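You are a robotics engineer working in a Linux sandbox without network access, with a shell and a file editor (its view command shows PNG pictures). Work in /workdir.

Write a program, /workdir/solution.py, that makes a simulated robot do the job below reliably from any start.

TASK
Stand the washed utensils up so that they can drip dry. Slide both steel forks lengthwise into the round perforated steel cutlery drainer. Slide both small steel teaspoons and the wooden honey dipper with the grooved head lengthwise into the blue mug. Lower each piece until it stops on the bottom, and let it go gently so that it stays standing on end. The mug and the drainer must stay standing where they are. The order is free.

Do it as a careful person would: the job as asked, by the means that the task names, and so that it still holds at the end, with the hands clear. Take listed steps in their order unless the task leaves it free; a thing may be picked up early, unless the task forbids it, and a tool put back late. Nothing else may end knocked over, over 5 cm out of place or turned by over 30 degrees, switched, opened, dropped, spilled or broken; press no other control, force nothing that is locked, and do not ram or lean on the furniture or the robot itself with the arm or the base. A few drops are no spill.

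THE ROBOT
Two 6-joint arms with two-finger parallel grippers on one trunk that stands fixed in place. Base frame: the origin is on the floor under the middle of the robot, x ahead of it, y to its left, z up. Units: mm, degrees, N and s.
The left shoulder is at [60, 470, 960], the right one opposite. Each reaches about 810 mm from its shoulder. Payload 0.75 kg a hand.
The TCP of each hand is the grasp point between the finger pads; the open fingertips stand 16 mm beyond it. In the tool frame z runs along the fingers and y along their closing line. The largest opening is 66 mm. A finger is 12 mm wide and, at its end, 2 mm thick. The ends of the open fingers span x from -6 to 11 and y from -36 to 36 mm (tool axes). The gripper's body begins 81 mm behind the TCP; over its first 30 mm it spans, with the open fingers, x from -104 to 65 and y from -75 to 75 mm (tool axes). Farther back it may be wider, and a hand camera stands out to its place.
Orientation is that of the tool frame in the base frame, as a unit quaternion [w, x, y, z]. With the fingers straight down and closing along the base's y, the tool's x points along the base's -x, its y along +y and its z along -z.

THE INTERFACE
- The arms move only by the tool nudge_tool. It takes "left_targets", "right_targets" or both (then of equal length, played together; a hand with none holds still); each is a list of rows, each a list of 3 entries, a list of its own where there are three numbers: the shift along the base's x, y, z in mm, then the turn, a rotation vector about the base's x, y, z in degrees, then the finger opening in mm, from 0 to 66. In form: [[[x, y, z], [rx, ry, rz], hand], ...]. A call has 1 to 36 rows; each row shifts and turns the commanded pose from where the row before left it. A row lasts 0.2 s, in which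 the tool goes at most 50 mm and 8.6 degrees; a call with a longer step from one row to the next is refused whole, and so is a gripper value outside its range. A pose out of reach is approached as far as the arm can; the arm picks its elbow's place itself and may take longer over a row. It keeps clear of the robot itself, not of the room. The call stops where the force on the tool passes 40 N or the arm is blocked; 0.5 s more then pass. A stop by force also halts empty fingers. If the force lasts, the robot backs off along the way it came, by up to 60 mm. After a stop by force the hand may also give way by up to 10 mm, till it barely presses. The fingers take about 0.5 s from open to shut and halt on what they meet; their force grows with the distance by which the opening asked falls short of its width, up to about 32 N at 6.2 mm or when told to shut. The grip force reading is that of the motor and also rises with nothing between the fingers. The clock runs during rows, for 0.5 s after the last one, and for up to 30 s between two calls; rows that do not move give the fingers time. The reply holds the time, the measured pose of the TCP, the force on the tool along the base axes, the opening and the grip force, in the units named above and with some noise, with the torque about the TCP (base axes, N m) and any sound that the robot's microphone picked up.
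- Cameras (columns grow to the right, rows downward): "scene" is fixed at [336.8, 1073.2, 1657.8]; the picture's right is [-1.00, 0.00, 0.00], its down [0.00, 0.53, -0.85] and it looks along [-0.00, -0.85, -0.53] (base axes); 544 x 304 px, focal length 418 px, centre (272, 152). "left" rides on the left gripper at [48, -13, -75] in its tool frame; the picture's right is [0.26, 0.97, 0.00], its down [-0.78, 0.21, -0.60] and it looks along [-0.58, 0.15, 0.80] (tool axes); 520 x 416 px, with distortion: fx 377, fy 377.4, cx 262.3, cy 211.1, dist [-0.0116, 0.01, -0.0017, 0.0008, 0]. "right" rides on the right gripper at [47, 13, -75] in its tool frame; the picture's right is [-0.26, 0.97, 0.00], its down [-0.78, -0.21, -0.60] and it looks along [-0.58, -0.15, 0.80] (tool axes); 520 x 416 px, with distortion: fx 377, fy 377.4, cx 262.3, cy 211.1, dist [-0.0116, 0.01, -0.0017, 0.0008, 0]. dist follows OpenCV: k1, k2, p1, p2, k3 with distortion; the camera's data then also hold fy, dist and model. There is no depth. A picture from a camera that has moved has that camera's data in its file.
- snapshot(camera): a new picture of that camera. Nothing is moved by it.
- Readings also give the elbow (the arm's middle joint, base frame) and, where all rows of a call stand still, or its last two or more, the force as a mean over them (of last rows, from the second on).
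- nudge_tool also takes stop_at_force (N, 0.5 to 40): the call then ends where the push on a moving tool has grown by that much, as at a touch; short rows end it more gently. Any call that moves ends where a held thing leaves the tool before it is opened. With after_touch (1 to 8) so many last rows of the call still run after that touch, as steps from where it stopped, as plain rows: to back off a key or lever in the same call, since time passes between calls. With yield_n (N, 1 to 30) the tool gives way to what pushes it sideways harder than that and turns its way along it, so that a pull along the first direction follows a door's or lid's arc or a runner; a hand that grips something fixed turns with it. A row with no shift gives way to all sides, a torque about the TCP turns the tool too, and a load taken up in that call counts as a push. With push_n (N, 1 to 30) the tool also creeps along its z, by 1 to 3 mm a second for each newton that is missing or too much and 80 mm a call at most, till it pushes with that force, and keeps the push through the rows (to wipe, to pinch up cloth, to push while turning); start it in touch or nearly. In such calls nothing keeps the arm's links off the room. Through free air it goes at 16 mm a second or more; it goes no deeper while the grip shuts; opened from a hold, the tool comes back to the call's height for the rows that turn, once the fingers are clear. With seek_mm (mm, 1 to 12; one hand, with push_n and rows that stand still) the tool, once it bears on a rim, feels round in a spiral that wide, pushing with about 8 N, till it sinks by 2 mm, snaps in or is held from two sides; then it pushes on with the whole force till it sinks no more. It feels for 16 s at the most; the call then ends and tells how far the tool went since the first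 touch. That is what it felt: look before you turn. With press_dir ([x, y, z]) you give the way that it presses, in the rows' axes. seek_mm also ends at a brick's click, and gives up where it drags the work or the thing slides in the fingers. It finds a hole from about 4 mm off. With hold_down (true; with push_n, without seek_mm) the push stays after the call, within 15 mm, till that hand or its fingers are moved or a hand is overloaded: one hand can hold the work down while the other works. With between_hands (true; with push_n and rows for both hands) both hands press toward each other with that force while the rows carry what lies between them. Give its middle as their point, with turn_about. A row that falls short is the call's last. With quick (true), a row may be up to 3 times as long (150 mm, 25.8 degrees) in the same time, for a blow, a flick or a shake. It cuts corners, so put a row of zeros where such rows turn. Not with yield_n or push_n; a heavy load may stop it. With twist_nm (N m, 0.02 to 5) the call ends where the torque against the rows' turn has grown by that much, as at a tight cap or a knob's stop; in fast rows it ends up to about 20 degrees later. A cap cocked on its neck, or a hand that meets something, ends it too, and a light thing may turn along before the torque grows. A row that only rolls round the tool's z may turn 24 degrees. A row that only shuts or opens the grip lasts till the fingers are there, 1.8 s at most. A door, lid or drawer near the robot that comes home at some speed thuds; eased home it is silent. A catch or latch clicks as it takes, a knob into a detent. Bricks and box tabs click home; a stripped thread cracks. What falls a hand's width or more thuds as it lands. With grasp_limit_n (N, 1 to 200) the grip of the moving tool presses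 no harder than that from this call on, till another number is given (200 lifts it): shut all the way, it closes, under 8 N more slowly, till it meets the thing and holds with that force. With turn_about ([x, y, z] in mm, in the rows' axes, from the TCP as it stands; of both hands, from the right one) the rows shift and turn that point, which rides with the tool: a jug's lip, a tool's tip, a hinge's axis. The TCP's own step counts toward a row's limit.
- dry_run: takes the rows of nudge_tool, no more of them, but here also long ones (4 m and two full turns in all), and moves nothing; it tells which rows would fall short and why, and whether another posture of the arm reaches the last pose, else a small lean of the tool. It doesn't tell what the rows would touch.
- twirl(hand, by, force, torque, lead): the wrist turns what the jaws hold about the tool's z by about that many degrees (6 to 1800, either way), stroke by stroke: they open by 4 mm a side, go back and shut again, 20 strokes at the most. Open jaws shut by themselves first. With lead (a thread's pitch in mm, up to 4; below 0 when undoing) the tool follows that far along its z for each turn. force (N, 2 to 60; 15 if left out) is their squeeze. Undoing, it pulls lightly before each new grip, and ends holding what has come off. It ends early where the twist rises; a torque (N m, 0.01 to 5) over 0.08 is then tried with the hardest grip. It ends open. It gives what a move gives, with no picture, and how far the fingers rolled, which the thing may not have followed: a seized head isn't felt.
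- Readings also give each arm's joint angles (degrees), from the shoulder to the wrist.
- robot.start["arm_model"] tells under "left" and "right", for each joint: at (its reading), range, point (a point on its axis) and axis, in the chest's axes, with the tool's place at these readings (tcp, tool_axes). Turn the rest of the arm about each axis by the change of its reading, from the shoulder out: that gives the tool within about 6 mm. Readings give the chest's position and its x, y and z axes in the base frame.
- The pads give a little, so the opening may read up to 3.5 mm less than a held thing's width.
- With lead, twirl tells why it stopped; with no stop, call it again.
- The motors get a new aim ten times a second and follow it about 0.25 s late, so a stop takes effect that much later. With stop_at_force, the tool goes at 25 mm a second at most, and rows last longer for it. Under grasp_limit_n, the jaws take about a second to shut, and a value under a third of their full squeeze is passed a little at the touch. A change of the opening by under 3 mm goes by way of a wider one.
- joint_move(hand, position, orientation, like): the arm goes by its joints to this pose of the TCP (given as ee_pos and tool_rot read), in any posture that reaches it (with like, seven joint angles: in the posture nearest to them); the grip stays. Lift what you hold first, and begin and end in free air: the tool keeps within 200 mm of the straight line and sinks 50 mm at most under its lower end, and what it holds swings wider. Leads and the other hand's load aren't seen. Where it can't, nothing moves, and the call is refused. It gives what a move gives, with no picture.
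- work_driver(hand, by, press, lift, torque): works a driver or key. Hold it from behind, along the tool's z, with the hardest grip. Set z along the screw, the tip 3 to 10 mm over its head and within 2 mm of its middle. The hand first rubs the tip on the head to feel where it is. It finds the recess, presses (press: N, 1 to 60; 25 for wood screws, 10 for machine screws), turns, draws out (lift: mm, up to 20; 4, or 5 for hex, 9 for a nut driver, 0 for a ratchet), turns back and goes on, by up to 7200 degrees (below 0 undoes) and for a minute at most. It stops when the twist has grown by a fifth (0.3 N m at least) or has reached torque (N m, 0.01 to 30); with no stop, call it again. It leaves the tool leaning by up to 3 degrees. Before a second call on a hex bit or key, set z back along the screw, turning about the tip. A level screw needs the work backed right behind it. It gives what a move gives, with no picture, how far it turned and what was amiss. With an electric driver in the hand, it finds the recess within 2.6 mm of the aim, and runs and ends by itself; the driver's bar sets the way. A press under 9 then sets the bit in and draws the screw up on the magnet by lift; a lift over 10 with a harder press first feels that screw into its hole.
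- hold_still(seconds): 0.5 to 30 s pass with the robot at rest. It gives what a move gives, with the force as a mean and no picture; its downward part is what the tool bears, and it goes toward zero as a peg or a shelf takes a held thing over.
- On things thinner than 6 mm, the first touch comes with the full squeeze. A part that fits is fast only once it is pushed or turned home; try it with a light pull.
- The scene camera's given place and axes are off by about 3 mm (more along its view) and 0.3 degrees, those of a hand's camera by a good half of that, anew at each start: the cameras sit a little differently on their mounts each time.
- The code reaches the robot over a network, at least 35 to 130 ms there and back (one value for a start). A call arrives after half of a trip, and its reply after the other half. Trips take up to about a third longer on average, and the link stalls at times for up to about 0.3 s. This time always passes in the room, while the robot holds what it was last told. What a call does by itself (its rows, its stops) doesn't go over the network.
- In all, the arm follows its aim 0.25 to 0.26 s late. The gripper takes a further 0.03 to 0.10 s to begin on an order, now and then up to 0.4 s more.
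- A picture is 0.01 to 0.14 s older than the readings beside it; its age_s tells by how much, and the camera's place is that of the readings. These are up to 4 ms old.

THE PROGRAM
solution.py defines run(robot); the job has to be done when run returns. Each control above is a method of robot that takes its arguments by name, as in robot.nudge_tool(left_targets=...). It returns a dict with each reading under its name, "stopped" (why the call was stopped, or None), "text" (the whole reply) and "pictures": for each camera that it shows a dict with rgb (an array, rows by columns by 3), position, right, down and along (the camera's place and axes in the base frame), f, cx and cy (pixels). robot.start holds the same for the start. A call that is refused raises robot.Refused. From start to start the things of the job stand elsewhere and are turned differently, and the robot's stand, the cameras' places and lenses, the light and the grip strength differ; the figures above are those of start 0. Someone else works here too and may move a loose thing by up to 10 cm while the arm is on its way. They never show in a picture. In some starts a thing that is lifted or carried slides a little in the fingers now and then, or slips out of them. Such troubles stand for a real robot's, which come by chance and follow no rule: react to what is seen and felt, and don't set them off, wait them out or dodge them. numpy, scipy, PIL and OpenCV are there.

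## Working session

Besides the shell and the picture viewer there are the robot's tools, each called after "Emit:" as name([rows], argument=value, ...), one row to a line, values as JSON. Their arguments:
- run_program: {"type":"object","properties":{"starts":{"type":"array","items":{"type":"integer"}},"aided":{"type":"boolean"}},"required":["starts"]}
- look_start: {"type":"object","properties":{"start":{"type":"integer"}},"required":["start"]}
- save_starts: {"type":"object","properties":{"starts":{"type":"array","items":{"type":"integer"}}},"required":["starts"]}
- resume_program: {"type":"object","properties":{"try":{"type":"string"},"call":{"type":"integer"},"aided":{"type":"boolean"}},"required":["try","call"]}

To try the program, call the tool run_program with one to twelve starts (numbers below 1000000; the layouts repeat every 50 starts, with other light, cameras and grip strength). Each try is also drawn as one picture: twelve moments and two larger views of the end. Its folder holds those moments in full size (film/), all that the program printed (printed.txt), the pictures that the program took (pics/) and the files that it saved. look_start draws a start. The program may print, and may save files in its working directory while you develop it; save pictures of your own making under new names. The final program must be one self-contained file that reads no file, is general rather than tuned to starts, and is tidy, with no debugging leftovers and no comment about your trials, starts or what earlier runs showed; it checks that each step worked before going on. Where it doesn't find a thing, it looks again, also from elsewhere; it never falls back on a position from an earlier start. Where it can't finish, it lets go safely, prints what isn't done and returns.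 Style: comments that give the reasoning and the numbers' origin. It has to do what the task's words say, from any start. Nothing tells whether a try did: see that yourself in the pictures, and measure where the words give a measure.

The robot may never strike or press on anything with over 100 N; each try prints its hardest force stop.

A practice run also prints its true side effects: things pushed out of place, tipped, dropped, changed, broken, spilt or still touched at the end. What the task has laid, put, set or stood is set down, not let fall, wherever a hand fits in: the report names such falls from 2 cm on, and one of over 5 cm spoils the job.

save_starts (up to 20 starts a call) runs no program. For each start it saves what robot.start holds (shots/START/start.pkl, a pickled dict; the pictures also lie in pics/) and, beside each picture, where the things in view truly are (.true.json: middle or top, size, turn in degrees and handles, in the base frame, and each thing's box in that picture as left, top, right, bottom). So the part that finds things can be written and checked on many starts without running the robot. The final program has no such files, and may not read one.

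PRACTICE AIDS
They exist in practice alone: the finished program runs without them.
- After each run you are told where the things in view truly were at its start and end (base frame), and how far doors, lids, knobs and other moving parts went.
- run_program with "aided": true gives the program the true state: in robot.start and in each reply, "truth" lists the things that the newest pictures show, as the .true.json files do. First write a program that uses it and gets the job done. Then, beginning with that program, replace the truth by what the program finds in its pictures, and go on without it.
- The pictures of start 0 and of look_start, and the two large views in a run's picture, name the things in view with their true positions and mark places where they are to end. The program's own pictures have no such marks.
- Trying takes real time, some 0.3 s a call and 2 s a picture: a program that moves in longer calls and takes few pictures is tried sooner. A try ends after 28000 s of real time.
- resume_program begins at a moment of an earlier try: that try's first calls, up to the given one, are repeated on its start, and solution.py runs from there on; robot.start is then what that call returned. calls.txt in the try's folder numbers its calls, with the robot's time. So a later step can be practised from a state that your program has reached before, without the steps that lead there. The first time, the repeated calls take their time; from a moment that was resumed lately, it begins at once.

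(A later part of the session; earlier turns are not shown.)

```bash
cd /workdir && ls && wc -l src/*.py dev/*.py && cat src/00_head.py src/10_geometry.py
```

```text
build.sh
dev
pics
runs
shots
solution.py
src
start0
v
    12 src/00_head.py
   128 src/10_geometry.py
   188 src/20_views.py
   415 src/30_things.py
   127 src/40_arm.py
   221 src/50_room.py
   377 src/60_job.py
    14 dev/anch.py
    31 dev/arm2.py
    44 dev/ba.py
    54 dev/base.py
     7 dev/c1.py
    18 dev/c2.py
    15 dev/c3.py
    15 dev/e1.py
    24 dev/e2.py
    14 dev/e3.py
    17 dev/e4.py
    13 dev/e5.py
    26 dev/ev.py
    46 dev/fake.py
    30 dev/fitm.py
    18 dev/fs.py
    17 dev/g1.py
     9 dev/h1.py
    20 dev/hook.py
    17 dev/lay.py
    35 dev/off.py
    13 dev/p1.py
    18 dev/p2.py
    13 dev/p3.py
    12 dev/p4.py
    20 dev/p5.py
    22 dev/p6.py
    19 dev/p7.py
    16 dev/p8.py
    21 dev/proj0.py
    22 dev/q1.py
     9 dev/q2.py
    12 dev/q3.py
    17 dev/r1.py
    29 dev/replay.py
    31 dev/rp.py
    15 dev/s1.py
    10 dev/sag.py
    37 dev/sfm.py
    12 dev/sheet.py
    15 dev/st.py
    20 dev/t1.py
    15 dev/t2.py
    42 dev/t3.py
    10 dev/w1.py
     8 dev/w2.py
    12 dev/x1.py
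  2422 total
import copy
import itertools
import math
from collections import Counter
from functools import cached_property, partial

import cv2
import numpy as np
from scipy.ndimage import distance_transform_edt, gaussian_filter1d
from scipy.spatial.distance import cdist
from scipy.spatial.transform import Rotation

# ---------------------------------------------------------------- geometry

UP = np.array([0.0, 0.0, 1.0])
COUNTER = 900.0  # worktop height; every grasp confirms it by touch
REACH = np.array([150.0, -540.0]), np.array([750.0, 420.0])  # the corners of what is searched
FINGERTIP = 16.0  # fingertips beyond the TCP, from the robot's data sheet
HOVER = 50.0  # fingertips over a piece for the close look: all of a fork is then in the picture
ENTRY = 60.0  # a hanging piece's head over the rim, as high as the handles that stand there
PICK_OPENING = 30.0  # 9 mm to spare each side of the widest handle, yet fits between two forks
RELEASE_OPENING = 24.0


def turn(axis, degrees):
    """Rotation matrix about "x", "y" or "z"."""
    c, s = math.cos(math.radians(degrees)), math.sin(math.radians(degrees))
    i, j = {"x": (1, 2), "y": (2, 0), "z": (0, 1)}[axis]
    matrix = np.eye(3)
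    matrix[i, i], matrix[i, j], matrix[j, i], matrix[j, j] = c, -s, s, c
    return matrix


def from_rotvec(degrees):
    return Rotation.from_rotvec(degrees, degrees=True).as_matrix()


def to_rotvec(matrix):
    return Rotation.from_matrix(matrix).as_rotvec(degrees=True)


def unit(vectors):
    return vectors / (np.linalg.norm(vectors, axis=-1, keepdims=True) + 1e-12)


def level(degrees):
    """Horizontal unit vector(s) with that bearing."""
    angle = np.radians(degrees)
    return np.stack([np.cos(angle), np.sin(angle), np.zeros_like(angle)], axis=-1)


def disc(radius, spacing):
    """Level points that fill a circle round the origin evenly."""
    return np.vstack([reach * level(np.linspace(0, 360, int(6.3 * reach / spacing) + 1, False))
                      for reach in np.arange(0, radius, spacing)])


def bearing(vector):
    return math.degrees(math.atan2(vector[1], vector[0]))


def frame(x, toward):
    """Axes with that x, and with z as near to `toward` as can be."""
    y = unit(np.cross(toward, x))
    return np.column_stack([x, y, np.cross(x, y)])


def wrapped(degrees):
    return (degrees + 180.0) % 360.0 - 180.0


class Pose:
    """A frame: its origin and its axes (as columns) in the parent frame."""

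    def __init__(self, at, axes):
        self.at, self.axes = np.asarray(at, float), axes

    def __matmul__(self, other):
        return Pose(self.out(other.at), self.axes @ other.axes)

    def inverse(self):
        return Pose(-self.at @ self.axes, self.axes.T)

    def out(self, points):
        return np.asarray(points, float) @ self.axes.T + self.at

    def into(self, points):
        return (np.asarray(points, float) - self.at) @ self.axes

    def shifted(self, by):
        return Pose(self.at + by, self.axes)


class Kinematics:
    """Closed-form model of one arm. Link lengths are those of robot.start["arm_model"]."""

    UPPER_ARM = np.array([60.0, 0.0, 300.0])
    FOREARM = 300.0
    HAND = 199.8

    def __init__(self, side, start):
        model = start["arm_model"][side]
        self.sign = 1.0 if side == "right" else -1.0  # the left arm mirrors the right
        self.shoulder = np.add(model["point"][1], start["chest position"])
        # The third of the seven listed joints is locked.
        self.low, self.high = np.delete(model["range"], 2, axis=0).T

    def pose(self, q):
        upper = turn("z", self.sign * q[0]) @ turn("y", q[1])
        fore = upper @ turn("y", q[2])
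        axes = fore @ turn("z", self.sign * q[3]) @ turn("y", q[4]) @ turn("z", self.sign * q[5])
        wrist = self.shoulder + upper @ self.UPPER_ARM + fore[:, 2] * self.FOREARM
        return Pose(wrist + axes[:, 2] * self.HAND, axes)

    def joints(self, pose):
        """Elbow-up joint angles for a tool pose, or None beyond reach."""
        wrist = pose.at - pose.axes[:, 2] * self.HAND - self.shoulder
        upper, fore = np.linalg.norm(self.UPPER_ARM), self.FOREARM
        cosine = (wrist @ wrist - upper ** 2 - fore ** 2) / (2 * upper * fore)
        if abs(cosine) > 1:
            return None
        bend = math.acos(cosine)
        crank = math.atan2(self.UPPER_ARM[0], self.UPPER_ARM[2])
        waist = bearing(wrist)
        lift = math.degrees(math.atan2(math.hypot(*wrist[:2]), wrist[2]) - crank
                            - math.atan2(fore * math.sin(bend), upper + fore * cosine))
        elbow = math.degrees(bend + crank)
        rest = (turn("z", waist) @ turn("y", lift + elbow)).T @ pose.axes
        return np.array([self.sign * waist, lift, elbow, self.sign * bearing(rest[:, 2]),
                         math.degrees(math.acos(min(1.0, max(-1.0, rest[2, 2])))),
                         self.sign * bearing([-rest[2, 0], rest[2, 1]])])

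    def room(self, pose):
        """Degrees left to the nearest joint limit, stretched elbow or straight wrist."""
        q = self.joints(pose)
        if q is None:
            return -90.0
        return min((q - self.low).min(), (self.high - q).min(), q[2] - 20.0, q[4] - 12.0)
```

```bash
cd /workdir && cat src/20_views.py
```

```text
# ---------------------------------------------------------------- pictures and self-calibration

# Corners of one finger in tool axes, y counted from its pad; traced in the hand pictures.
FINGER = np.array([[7.5, 0, 16], [-5, 0, 16], [7.5, 2, 16], [-5, 2, 16],
                   [29, 1, -50], [-28, 1, -50], [29, 25, -50], [-28, 25, -50]], float)
BLURS = (4.0, 2.0, 0.7)  # px; outlines are fitted from coarse to fine


class View:
    """One hand-camera picture, undistorted, with the arm readings that go with it."""

    def __init__(self, picture, arm):
        self.arm, self.joints = arm, arm.model.joints(arm.reading)
        given = Pose(picture["position"], np.column_stack(
            [picture["right"], picture["down"], picture["along"]]))
        self.mount = arm.reading.inverse() @ given
        self.focal = np.array([picture["f"], picture.get("fy", picture["f"])])
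        self.centre = np.array([picture["cx"], picture["cy"]])
        lens = np.array([[self.focal[0], 0, self.centre[0]],
                         [0, self.focal[1], self.centre[1]], [0, 0, 1]])
        self.rgb = cv2.undistort(np.ascontiguousarray(picture["rgb"], np.uint8), lens,
                                 np.array(picture.get("dist", np.zeros(5)), float))
        self.gap = arm.gap

    def tool(self, errors=None):
        errors = self.arm.errors if errors is None else errors
        return self.arm.model.pose(self.joints + errors[:6])

    def eye(self, errors=None):
        """The camera in the tool frame."""
        errors = self.arm.errors if errors is None else errors
        return self.mount @ Pose(errors[6:9], from_rotvec(errors[9:]))

    def camera(self, errors=None):
        return self.tool(errors) @ self.eye(errors)

    def pixels(self, points, camera=None):
        seen = (camera or self.camera()).into(points)
        return seen[..., :2] / np.maximum(seen[..., 2:], 1.0) * self.focal + self.centre

    def rays(self, pixels):
        return np.column_stack([(pixels - self.centre) / self.focal, np.ones(len(pixels))])

    @cached_property
    def free(self):
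        """0 on the fingers and at the picture's border, else 1."""
        mask = np.zeros(self.rgb.shape[:2], np.uint8)
        mask[1:-1, 1:-1] = 1
        for side in (-1, 1):
            corners = (FINGER + [0, self.gap / 2, 0]) * [1, side, 1]
            cv2.fillConvexPoly(mask, cv2.convexHull(np.int32(self.pixels(corners, self.eye()))), 0)
        return np.float32(cv2.erode(mask, np.ones((9, 9), np.uint8)))

    def sample(self, image, pixels):
        """The image's values at a 2-d array of pixels; 0 outside the picture."""
        return cv2.remap(image, np.float32(pixels), None, cv2.INTER_LINEAR)

    @cached_property
    def logs(self):
        return np.log(cv2.GaussianBlur(np.float32(self.rgb), (0, 0), 0.7) + 5)

    @cached_property
    def warmth(self):
        """log(red / blue): shadows leave it alone, and a colour cast only adds a constant."""
        return cv2.GaussianBlur(self.logs[..., 0] - self.logs[..., 2], (0, 0), 0.8)

    @cached_property
    def edges(self):
        """Per blur width: edge direction as (cos 2a, sin 2a) times a strength that saturates
        near 1, so faint outlines count like glints and clutter averages out; then `free`."""
        along = cross = power = 0.0
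        for channel in (self.logs.mean(axis=2), 3 * self.warmth):
            dx, dy = (cv2.Scharr(channel, -1, *order) / 32 for order in ((1, 0), (0, 1)))
            along, cross = along + dx * dx - dy * dy, cross + 2 * dx * dy
            power = power + dx * dx + dy * dy
        scale = self.free / (2 * cv2.GaussianBlur(power, (0, 0), 2.0) + 0.025 ** 2)
        return {blur: np.dstack([cv2.GaussianBlur(along * scale, (0, 0), blur),
                                 cv2.GaussianBlur(cross * scale, (0, 0), blur), self.free])
                for blur in BLURS}

    @cached_property
    def features(self):
        """Rays and RootSIFT descriptors; the low threshold picks up the wood's grain."""
        grey = cv2.cvtColor(self.rgb, cv2.COLOR_RGB2GRAY)
        mask = cv2.erode(np.uint8(self.free), np.ones((13, 13), np.uint8))
        points, marks = cv2.SIFT_create(1200, contrastThreshold=0.012).detectAndCompute(grey, mask)
        if len(points) < 2:
            return np.zeros((0, 3)), np.zeros((0, 128))
        return (self.rays(np.array([point.pt for point in points])),
                np.sqrt(marks / marks.sum(axis=1, keepdims=True)))

    def without(self, outline):
        """A copy in which the edges on and within a closed 3-d outline are wiped out."""
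        keep, pixels = np.ones_like(self.free), [np.int32(self.pixels(outline))]
        cv2.fillPoly(keep, pixels, 0)
        cv2.polylines(keep, pixels, True, 0, 8)
        view = copy.copy(self)
        view.edges = {blur: field * np.dstack([keep, keep, self.free])
                      for blur, field in self.edges.items()}
        return view

    def against(self, other, motion):
        """A copy with only the edges that another picture from the same place lacks. Its camera
        is moved by `motion`, which brings the thing that has moved to a common place."""
        view = copy.copy(self)
        view.edges = {blur: field - other.edges[blur] * np.float32([1, 1, 0])
                      for blur, field in self.edges.items()}
        view.mount = self.tool().inverse() @ motion @ self.tool() @ self.mount
        return view


def robust_fit(misfit, start, mean, spread, scales):
    """Gauss-Newton fit with Gaussian priors and a Cauchy loss that narrows step by step.

    misfit(x) gives the residuals and their weights."""
    x = np.array(start, float)
    for scale in scales:
        residual, weight = misfit(x)
        weight = weight / np.sqrt(scale ** 2 + residual ** 2)
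        slope = np.column_stack([(misfit(x + 1e-3 * step)[0] - residual) * 1e3 * weight
                                 for step in np.eye(len(x))])
        x -= np.linalg.solve(slope.T @ slope + np.diag(spread ** -2.0),
                             slope.T @ (residual * weight) + (x - mean) * spread ** -2.0)
    return x


class Calibration:
    """Finds by how much the hands truly lie off their readings.

    The error behaves like a fixed offset of each joint plus a slightly shifted camera mount.
    Those twelve numbers per arm are chosen so that rays to the same feature in different
    pictures meet. What is left is a shift of some millimetres that hand and camera share, so
    each hand acts on what its own camera saw."""

    # Expected sizes: six joints (degrees), the mount's shift (mm) and its turn (degrees).
    SPREAD = np.array([1.0, 0.5, 0.7, 4, 4, 4, 2, 2, 2.5, 0.2, 0.2, 0.2])

    def __init__(self, arms):
        self.arms, self.views, self.matches = arms, [], []

    def add(self, view):
        rays, marks = view.features
        camera = view.camera()
        for index, other in enumerate(self.views):
            other_rays, other_marks = other.features
            other_camera = other.camera()
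            if (min(len(rays), len(other_rays)) < 10
                    or camera.axes[:, 2] @ other_camera.axes[:, 2] < 0.7
                    or np.linalg.norm(camera.at - other_camera.at) < 25):
                continue
            likeness = marks @ other_marks.T
            best = likeness.argmax(axis=1)
            second, first = np.partition(likeness, -2, axis=1)[:, -2:].T
            good = ((1 - first < 0.6 * (1 - second))  # Lowe's ratio test, squared
                    & (likeness.argmax(axis=0)[best] == np.arange(len(best))))
            if good.sum() >= 10:
                self.matches.append((len(self.views), index, rays[good], other_rays[best[good]]))
        self.views.append(view)

    def solve(self):
        """Refits the errors; gives the share of matches that then agree within 1.5 px."""
        if not self.matches:
            return 0.0
        counts = [len(match[2]) for match in self.matches]
        one, two = (np.repeat([match[k] for match in self.matches], counts) for k in (0, 1))
        rays_one, rays_two = (np.vstack([match[k] for match in self.matches]) for k in (2, 3))
        # Matches of one pair share its reading noise, so a pair counts as 15 at most.
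        weight = np.repeat(np.minimum(1, np.sqrt(15 / np.array(counts))), counts)

        def misfit(x):
            errors = dict(zip(self.arms, x.reshape(-1, 12)))
            cameras = [view.camera(errors[view.arm]) for view in self.views]
            at, axes = np.array([c.at for c in cameras]), np.array([c.axes for c in cameras])
            a = np.einsum("nij,nj->ni", axes[one], rays_one)
            b = np.einsum("nij,nj->ni", axes[two], rays_two)
            base = at[one] - at[two]
            across_a, across_b = np.cross(base, a), np.cross(base, b)
            sampson = (across_a * b).sum(1) / np.sqrt((across_a ** 2 + across_b ** 2).sum(1))
            return sampson * self.views[0].focal[0], weight

        start = np.concatenate([arm.errors for arm in self.arms])
        scales = (2, 1, 0.7, 0.7) if start.any() else (30, 20, 12, 8, 5, 3, 2, 1.5, 1, 1, 0.7, 0.7)
        x = robust_fit(misfit, start, 0.0, np.tile(self.SPREAD, len(self.arms)), scales)
        for arm, errors in zip(self.arms, x.reshape(-1, 12)):
            arm.errors = errors
        return float(np.mean(np.abs(misfit(x)[0]) < 1.5))
```

```bash
cd /workdir && cat src/30_things.py
```

```text
# ---------------------------------------------------------------- finding the things

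# Warmth (see View.warmth) less that of the worktop; a property of the material, not the light.
STEEL, BEECH, BAMBOO, BLUE = -0.12, 0.075, 0.18, -0.6


class Shape:
    """A utensil, measured in close-up pictures. Its frame has the origin under the handle's end,
    x toward the head and z up as it lies. Rows: x, half width, half thickness, height."""

    def __init__(self, name, warmth, grips, rows):
        self.name, self.warmth, self.rows = name, warmth, np.array(rows, float)
        self.grips = grips  # x of grips that keep the fingers over the rim, the best first
        self.length = self.rows[-1, 0]
        self.flatness = 1 - self.rows[1, 2] / self.rows[1, 1]  # of the handle; 0 if it is round
        self.stations = np.linspace(0, self.length, 50)

    def section(self, x):
        return [np.interp(x, self.rows[:, 0], column) for column in self.rows.T[1:]]

    def spine(self, x=None):
        x = self.stations if x is None else np.asarray(x, float)
        return np.stack([x, 0 * x, self.section(x)[2]], axis=-1)

    @cached_property
    def balls(self):
        """Spheres (x, y, z, radius) along both edges and the middle, for clearances."""
        x = np.linspace(0, self.length, 21)
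        wide, thick, height = self.section(x)
        return np.unique(np.vstack([np.column_stack([x, side * (wide - thick), height, thick])
                                    for side in (-1, 0, 1)]), axis=0)

    def outline(self, at, axes, eye):
        """Closed silhouettes as seen from eye, one for each of many poses."""
        spine = self.spine() @ axes.transpose(0, 2, 1) + at[:, None]
        side = unit(np.cross(axes[:, :, 0], at - eye))
        away = np.cross(side, axes[:, :, 0])
        wide, thick, _ = self.section(self.stations)
        reach = np.hypot(np.outer((side * axes[:, :, 1]).sum(1), wide),
                         np.outer((side * axes[:, :, 2]).sum(1), thick))[..., None]
        # Seen at a slant, the silhouette of a tapering part wanders round its cross-section.
        slant = (spine - eye) @ axes[:, :, :1] / ((spine - eye) @ away[..., None])
        sine = np.clip(np.gradient(thick, self.stations)[:, None] * slant, -0.8, 0.8)
        spine = spine + thick[:, None] * sine * away[:, None]
        reach = reach * np.sqrt(1 - sine ** 2) * side[:, None]
        # The handle's end gets many points: it tells best where the piece lies lengthwise.
        head, end = (np.linspace(0.7, -0.7, count)[:, None] for count in (5, 15))
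        return np.concatenate([spine + reach, spine[:, -1:] + head * reach[:, -1:],
                               (spine - reach)[:, ::-1], spine[:, :1] - end * reach[:, :1]], axis=1)

    def stencils(self, yaw, cell):
        """Plan-view kernels: the inside less a band around it, and the outline's direction."""
        half = int((self.length / 2 + 10) / cell)
        grid = np.mgrid[-half:half + 1, -half:half + 1].transpose(1, 2, 0) * cell
        x, y = grid @ level(yaw)[:2], np.abs(grid @ level(yaw + 90)[:2])
        outside = np.maximum(y - self.section(x + self.length / 2)[0], np.abs(x) - self.length / 2)
        inside = np.clip(0.5 - outside / cell, 0, 1)
        band = np.clip((3 - np.abs(outside - 5)) / cell, 0, 1)
        normal = np.gradient(inside, axis=0) + 1j * np.gradient(inside, axis=1)
        edge = normal * np.exp(1j * np.angle(normal)) / np.abs(normal).sum()
        return np.float32([inside / inside.sum() - band / band.sum(), edge.real, edge.imag])


FORK = Shape("fork", STEEL, (20, 12, 30, 38), [
    (0, 3.5, 1.5, 2), (4, 5.5, 1.5, 2), (30, 5.3, 1.5, 4), (80, 3.9, 1.5, 9.5), (106, 2.8, 1.5, 12),
    (112, 3.3, 1.5, 12), (120, 7.3, 1.5, 11), (132, 11, 1.5, 7), (145, 12.4, 1.5, 3),
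    (160, 12.4, 1, 2), (178, 11.7, 1, 10), (195, 11, 1, 20)])
DEEP_SPOON = Shape("teaspoon", STEEL, (14, 20, 26), [
    (0, 2, 1, 2), (3, 4.5, 1, 2), (40, 3.6, 1, 6), (62, 2.6, 1, 10), (84, 2.2, 1, 13),
    (92, 2.9, 1, 12.5), (97, 8.1, 2, 11), (105, 13.4, 4, 9), (115, 14.6, 4, 8), (125, 13, 4, 8),
    (134, 8.8, 2, 9), (140, 3, 1, 9)])
FLAT_SPOON = Shape("teaspoon", STEEL, (14, 20, 26), [
    (0, 2, 1, 2), (5, 4.3, 1, 2), (65, 4.4, 1, 2), (80, 6.2, 1, 2), (93, 8.5, 1, 3),
    (108, 13.7, 2, 4), (122, 15.5, 2, 4), (133, 13, 2, 4), (140, 3, 1, 5)])
DIPPER = Shape("honey dipper", BEECH, (22, 14, 32, 42), [
    (0, 3, 3, 4), (3, 3.7, 3.7, 4), (121, 3.7, 3.7, 11), (123, 9, 9, 11), (130, 12, 12, 12),
    (148, 12, 12, 13), (153, 8, 8, 13), (158, 3, 3, 13.5)])


class Piece:
    """A utensil at a pose, and how well the pictures bear that out."""

    def __init__(self, shape, pose, score=0.0):
        self.shape, self.pose, self.score = shape, pose, score
        self.spine = pose.out(shape.spine())
        self.middle = self.spine.mean(axis=0)

    def moved(self, by):
        return Piece(self.shape, by @ self.pose, self.score)

    def balls(self):
        return np.column_stack([self.pose.out(self.shape.balls[:, :3]), self.shape.balls[:, 3]])

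    def hand(self, x, tilt=0.0, roll=0.0):
        """The hand that straddles the lying piece at x, fingertips on the worktop."""
        axes, grip = hand_axes(bearing(self.pose.axes[:, 0]), tilt, roll), self.shape.spine(x)
        return Pose(self.pose.out(grip) - axes[:, 2] * (grip[2] / axes[2, 2] + FINGERTIP), axes)

    def overlaps(self, other):
        """Whether two finds are the same thing; crossing ones share less than half their length."""
        return np.mean(cdist(self.spine, other.spine).min(axis=1) < 14) > 0.5


def outline_score(views, outline, blur):
    """How well closed 3-d outlines lie on edges of their own direction: 0 by chance, 1 at best.

    outline(eye) gives an array of candidates by points by 3."""
    total = seen = 0.0
    for view in views:
        camera = view.camera()
        pixels = view.pixels(outline(camera.at), camera)
        field = view.sample(view.edges[blur], pixels)
        u, v = np.moveaxis(np.roll(pixels, 1, axis=1) - np.roll(pixels, -1, axis=1), 2, 0)
        total += (((v * v - u * u) * field[..., 0] - 2 * u * v * field[..., 1])
                  / (u * u + v * v + 1e-9)).mean(axis=1)
        seen += field[..., 2].mean(axis=1)
    return total / (seen + 0.3)  # a glimpse of a short arc must not win


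def fit_outline(views, outline, start, steps, doubt=lambda x: 0.0):
    """Narrowing grid search over the numbers x of outline(x, eye); gives x and its score.

    doubt(x) is taken off the score of unlikely numbers."""
    grid = np.array(list(itertools.product(*([0, -step, step] if step else [0] for step in steps))))
    x = np.array(start, float)
    if not views:
        return x, 0.0
    for blur, shrink in zip(np.repeat(BLURS, 3), (1, 1, 0.7, 0.5, 0.5, 0.35, 0.25, 0.15, 0.1)):
        tries = x + grid * shrink
        scores = outline_score(views, partial(outline, tries), blur) - doubt(tries)
        x = tries[scores.argmax()]
    return x, float(scores.max())


def search_outline(views, outline, grid, steps, count, doubt=lambda x: 0.0):
    """The best of so many fits, begun at the best rows of a grid that are well apart."""
    scores = np.concatenate([outline_score(views, partial(outline, part), BLURS[1]) - doubt(part)
                             for part in np.array_split(grid, len(grid) // 2000 + 1)])
    fits = []
    for _ in range(count):
        guess = grid[scores.argmax()]
        scores[(np.abs(grid - guess) <= 4 * np.array(steps)).all(axis=1)] = -1
        fits.append(fit_outline(views, outline, guess, steps, doubt))
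    note("   fits", *[f"{x} {score:.2f}" for x, score in sorted(fits, key=lambda fit: -fit[1])[:3]])
    return max(fits, key=lambda fit: fit[1])


def fit_hanging(views, held, tool):
    """Fits a piece in the pinch of a tool that is at that pose, give or take 12 mm sideways.
    It may have slid along its length, swung about the closing line or rolled over.

    Gives the piece in tool axes, and how far aside the tool seems to be."""
    grip, along = held.spine[np.abs(held.spine[:, 0]).argmin()], held.pose.axes[:, 0]

    def poses(x):
        # x: the tool's shift in x and y, then the slide, the swing and the roll.
        swing = from_rotvec(x[:, 3:4] * [0, 1, 0]) @ from_rotvec(x[:, 4:] * along)
        slid = held.pose.at - grip + x[:, 2:3] * along
        return grip + np.einsum("nij,nj->ni", swing, slid), swing @ held.pose.axes

    def outline(x, eye):
        at, axes = poses(x)
        return held.shape.outline(tool.out(at) + x[:, :3] * [1, 1, 0], tool.axes @ axes, eye)

    def doubt(x):
        return 0.01 * np.log1p((x / [4, 4, 6, 4, 30]) ** 2).sum(axis=1)

    aside = np.arange(-12, 13, 3.0)
    grid = itertools.product(aside, aside, (-10, 0, 10, 20), range(-50, 51, 2), (-90, 0, 90, 180))
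    x, score = search_outline(views, outline, np.array(list(grid)), [1.5, 1.5, 2, 1, 0], 5, doubt)
    return (Piece(held.shape, Pose(*(part[0] for part in poses(x[None]))), score),
            x[:3] * [1, 1, 0])


def seeing(views, points):
    """Those views that show at least a third of the points."""
    return [view for view in views
            if view.sample(view.free, view.pixels(points[None])).mean() > 0.33]


def fit_lying(views, shape, middle, yaw, lift=3.0):
    """Fits a piece that lies flat about there. With lift=0 the worktop's height is kept."""

    def poses(x):
        axes = Rotation.from_euler("z", x[:, 3:], degrees=True).as_matrix()
        return x[:, :3] - axes[:, :, 0] * shape.length / 2, axes

    views = seeing(views, middle + np.outer(shape.stations - shape.length / 2, level(yaw)))
    x, score = fit_outline(views, lambda x, eye: shape.outline(*poses(x), eye),
                           [*middle, yaw], [2.5, 2.5, lift, 2])
    return Piece(shape, Pose(*(part[0] for part in poses(x[None]))), score)


class Plan:
    """The worktop from above: per cell the median warmth of all views, less the wood's.

    What lies flat comes out sharp; what is tall falls elsewhere in each view and fades."""

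    CELL = 2.0
    UNSEEN = -0.3  # stands in as the warmth of cells that no view shows; cold like the floor

    def __init__(self, views, vessels):
        low, high = REACH
        x, y = np.mgrid[low[0]:high[0]:self.CELL, low[1]:high[1]:self.CELL]
        self.views, self.points = views, np.dstack([x, y, np.full_like(x, COUNTER + 6)])
        layers, edges = [], 0j
        for view in views:
            pixels = view.pixels(self.points)
            field = view.edges[BLURS[1]].copy()
            for vessel in vessels:
                cv2.fillConvexPoly(field, cv2.convexHull(np.int32(view.pixels(vessel.hull()))), 0)
            field = view.sample(field, pixels)
            layers.append(np.ma.array(view.sample(view.warmth, pixels) - view.arm.wood,
                                      mask=field[..., 2] < 0.99))
            # The chain rule carries each edge's normal from the picture into the plan.
            normal = np.sqrt(field[..., 0] + 1j * field[..., 1])
            dx, dy = ((step * normal.conj()).real for step in np.gradient(pixels @ [1, 1j]))
            edges += np.abs(normal) ** 2 * np.exp(2j * np.arctan2(dy, dx))
        layers = np.ma.stack(layers)
        self.warmth = np.ma.median(layers, axis=0).filled(self.UNSEEN)
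        self.edges = edges / (layers.count(axis=0) + 0.5)

    def morph(self, mask, how, width):
        size = int(width / self.CELL) | 1
        kernel = cv2.getStructuringElement(cv2.MORPH_ELLIPSE, (size, size))
        return cv2.morphologyEx(np.uint8(mask), how, kernel) > 0

    @cached_property
    def bare(self):
        return self.morph(np.abs(cv2.blur(self.warmth, (3, 3))) < 0.045, cv2.MORPH_OPEN, 10)

    @cached_property
    def worktop(self):
        """Bare wood and what lies on it or over its edge, but no broad patch (sink, floor)."""
        broad = self.morph(self.warmth < 0.4 * STEEL, cv2.MORPH_OPEN, 50)
        return self.morph(self.bare, cv2.MORPH_DILATE, 60) & ~self.morph(broad, cv2.MORPH_DILATE, 6)

    def likeness(self, warmth):
        """1 where a cell of the worktop has that colour, 0 on wood and off the worktop."""
        near, weight = (cv2.GaussianBlur(np.float32(layer), (0, 0), 15 / self.CELL)
                        for layer in (self.warmth * self.bare, self.bare))
        share = (self.warmth - near / (weight + 0.02)) / warmth
        return np.clip(1.6 * share - 0.2, 0, 1) * self.worktop * (self.warmth < 0.75 * BAMBOO)

    def candidates(self, shape, count):
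        """The few places where colour and edges fit a shape best, as (colour, middle, yaw)."""
        maps = np.float32([self.likeness(shape.warmth), self.edges.real, self.edges.imag])
        best, colours, yaws = np.zeros(maps.shape)
        for yaw in range(0, 360, 4):
            colour, *edge = (cv2.filter2D(layer, -1, stencil, borderType=cv2.BORDER_CONSTANT)
                             for layer, stencil in zip(maps, shape.stencils(yaw, self.CELL)))
            score = (colour + 5 * sum(edge)) * self.worktop  # blurred edges reach only 0.25
            better = score > best
            best[better], colours[better], yaws[better] = score[better], colour[better], yaw
        for _ in range(count):
            cell = np.unravel_index(best.argmax(), best.shape)
            yield colours[cell], np.append(self.points[cell][:2], COUNTER), yaws[cell]
            offset = (self.points - self.points[cell]) @ turn("z", yaws[cell])
            best[(np.abs(offset[..., 0]) < shape.length / 2) & (np.abs(offset[..., 1]) < 12)] = 0

    def pieces(self):
        """Everything that looks like a utensil, likeliest first, each by its best-fitting shape."""
        finds, kept, off_worktop = [], [], self.distances(self.worktop)
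        for shape in (FORK, DEEP_SPOON, FLAT_SPOON, DIPPER):
            for colour, middle, yaw in self.candidates(shape, 7):
                if colour > 0.25:
                    finds.append(fit_lying(self.views, shape, middle, yaw))
                    finds[-1].score *= (colour * np.mean(off_worktop(finds[-1].spine) < 15)) ** 0.5
        for piece in sorted(finds, key=lambda piece: -piece.score * piece.shape.length ** 0.3):
            if piece.score > 0.2 and not any(piece.overlaps(other) for other in kept):
                kept.append(piece)
        return kept

    def distances(self, mask):
        """A function that gives the horizontal distance of points from the masked cells."""
        field = self.CELL * (distance_transform_edt(~mask) - distance_transform_edt(mask))
        if not mask.any():
            field[:] = 1000.0

        def distance(points):
            cells = np.rint((points[..., :2] - self.points[0, 0, :2]) / self.CELL).astype(int)
            cells = np.clip(cells, 0, np.array(mask.shape) - 1)
            return field[cells[..., 0], cells[..., 1]]

        return distance

    def rack(self):
        """Footprint of the bamboo dish rack: the hull of its colour, and all that lies behind."""
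        bamboo = self.morph(self.warmth > 0.75 * BAMBOO, cv2.MORPH_OPEN, 6)
        _, patches = cv2.connectedComponents(np.uint8(self.morph(bamboo, cv2.MORPH_DILATE, 24)))
        mask = np.zeros(bamboo.shape, np.uint8)
        if bamboo.any():
            rows, columns = np.nonzero(bamboo & (patches == np.bincount(patches[bamboo]).argmax()))
            front = rows < rows.min() + 80 / self.CELL  # tall parts smear out behind the feet
            cv2.fillConvexPoly(mask, cv2.convexHull(np.int32([columns[front], rows[front]]).T), 1)
        # The upper rails overhang the feet by about 10 mm.
        return self.morph(np.maximum.accumulate(mask, axis=0), cv2.MORPH_DILATE, 20)


class Vessel:
    """The mug or the drainer: an upright cylinder that is found by its rim."""

    def __init__(self, name, radius, height, depth, wanted):
        self.name, self.radius, self.inside = name, radius, radius - 2.5
        self.height, self.depth = height, depth
        self.wanted = wanted  # names of the pieces that belong in it
        self.ring = radius * level(np.arange(0, 360, 7.5))
        self.rim = None  # middle of the opening
        self.seen_by = None  # the arm whose camera measured the rim last
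        self.handle = None  # bearing of a blue handle
        self.contents = []  # pieces, placed relative to the rim

    def hull(self):
        return self.rim + np.vstack([self.ring, self.ring - self.height * UP])

    def find(self, views):
        """The rim's middle, or None. Clutter scores up to 0.25, so a rim at a new place has to
        reach 0.31, and one where it was seen before less."""
        if not views:
            return None
        known = self.rim is not None
        low, high = (self.rim - 120, self.rim + 120) if known else REACH
        heights = self.rim[2] + np.array([-6, 0, 6]) if known else [COUNTER + self.height]
        grid = np.array(list(itertools.product(
            np.arange(low[0], high[0], 4), np.arange(low[1], high[1], 4), heights)))

        def doubt(x):
            return 0.12 * (np.tanh(((x - self.rim) ** 2).sum(axis=1) / 30 ** 2) if known else 1)

        rim, score = search_outline(views, lambda x, eye: x[:, None] + self.ring,
                                    grid, [3, 3, 3], 3, doubt)
        return rim if score > 0.19 else None

    def fit_standing(self, views, piece):
        """Fits a piece that stands head down in the vessel, most likely as it did before."""
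        shape = piece.shape
        tip, rest = shape.spine([shape.length, shape.length - 1.07 * self.depth])
        own = frame(unit(rest - tip), UP)

        def poses(x):
            # x: the foot's place and its height over the bottom, where the handle passes the
            # rim's level, and the roll about the line between the two.
            foot = x[:, :3] - self.depth * UP
            along = unit(np.insert(x[:, 3:5], 2, 0, axis=1) - foot)
            side = unit(np.cross(UP, along))
            roll = from_rotvec(x[:, 5:] * [1, 0, 0])
            axes = np.stack([along, side, np.cross(along, side)], axis=2) @ roll @ own.T
            return foot - axes @ tip, axes

        def outline(x, eye):
            eye = eye - self.rim
            points = shape.outline(*poses(x), eye)
            through = points + (eye - points) * (points[..., 2:] / (points[..., 2:] - eye[2]))
            hidden = (points[..., 2] < 0) & (np.linalg.norm(through, axis=2) > self.inside - 2)
            return self.rim + np.where(hidden[..., None], 0, points)  # such points score nothing

        def doubt(x):
            at, axes = poses(x)
            moved = np.linalg.norm(at - piece.pose.at, axis=1) + np.linalg.norm(
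                at + axes @ tip - piece.spine[-1], axis=1)
            return 0.06 * np.tanh(moved / 50) + 0.003 * np.abs(x[:, 2])

        grid = np.array([(*foot, 0, *(self.inside - 2) * level(turned)[:2], roll)
                         for foot in disc(self.inside - 4, self.inside / 5)[:, :2]
                         for turned in range(0, 360, 4) for roll in (0, 90, 180)])
        x, score = search_outline(views, outline, grid, [3, 3, 1.5, 1, 1, 20], 3, doubt)
        return Piece(shape, Pose(*(part[0] for part in poses(x[None]))), score)

    def find_contents(self, views):
        """Refits the pieces, the plainest first; its edges then cannot be taken for another's."""
        left, self.contents = self.contents, []
        while left:
            before, piece = max(((piece, self.fit_standing(views, piece)) for piece in left),
                                key=lambda pair: pair[1].score)
            left.remove(before)
            self.contents.append(piece)
            at, axes = piece.pose.at[None] + self.rim, piece.pose.axes[None]
            views = [view.without(piece.shape.outline(at, axes, view.camera().at)[0])
                     for view in views]

    def find_handle(self, views):
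        """The handle is where a column 32 mm outside the wall looks blue from all sides."""
        bearings = np.arange(0, 360, 5.0)
        columns = (self.rim + (self.radius + 32) * level(bearings)[:, None]
                   - np.outer([30, 38, 46], UP))
        blue = bare = 0.0
        for view in views:
            pixels = view.pixels(columns)
            warmth = view.sample(view.warmth, pixels) - view.arm.wood
            blue += view.sample(view.free, pixels) * (warmth < 0.7 * BLUE)
            bare += view.sample(view.free, pixels) * (warmth > 0.4 * STEEL)
        self.handle = bearings[gaussian_filter1d((blue - bare).sum(1), 1.5, mode="wrap").argmax()]

    def distance(self, points):
        """From the vessel taken as solid, with its handle and what stands in it."""
        offset = points - self.rim
        aside = np.linalg.norm(offset[:, :2], axis=1) - self.radius
        if self.handle is not None:
            ear = offset - (self.radius + 20) * level(self.handle)
            aside = np.minimum(aside, np.linalg.norm(ear[:, :2], axis=1) - 18)
        above = offset[:, 2]
        distance = np.where((aside > 0) & (above > 0), np.hypot(aside, above),
                            np.maximum(aside, above))
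        for piece in self.contents:
            distance = np.minimum(distance, cdist(offset, piece.spine[:25:3]).min(axis=1) - 4)
        return distance


def wood_warmth(views):
    """The worktop's warmth in one camera: it fills most of the brighter half of the survey."""
    light = np.concatenate([view.logs[view.free > 0][::20, 0] for view in views])
    warmth = np.concatenate([view.warmth[view.free > 0][::20] for view in views])
    return float(np.median(warmth[light > np.percentile(light, 70)]))
```

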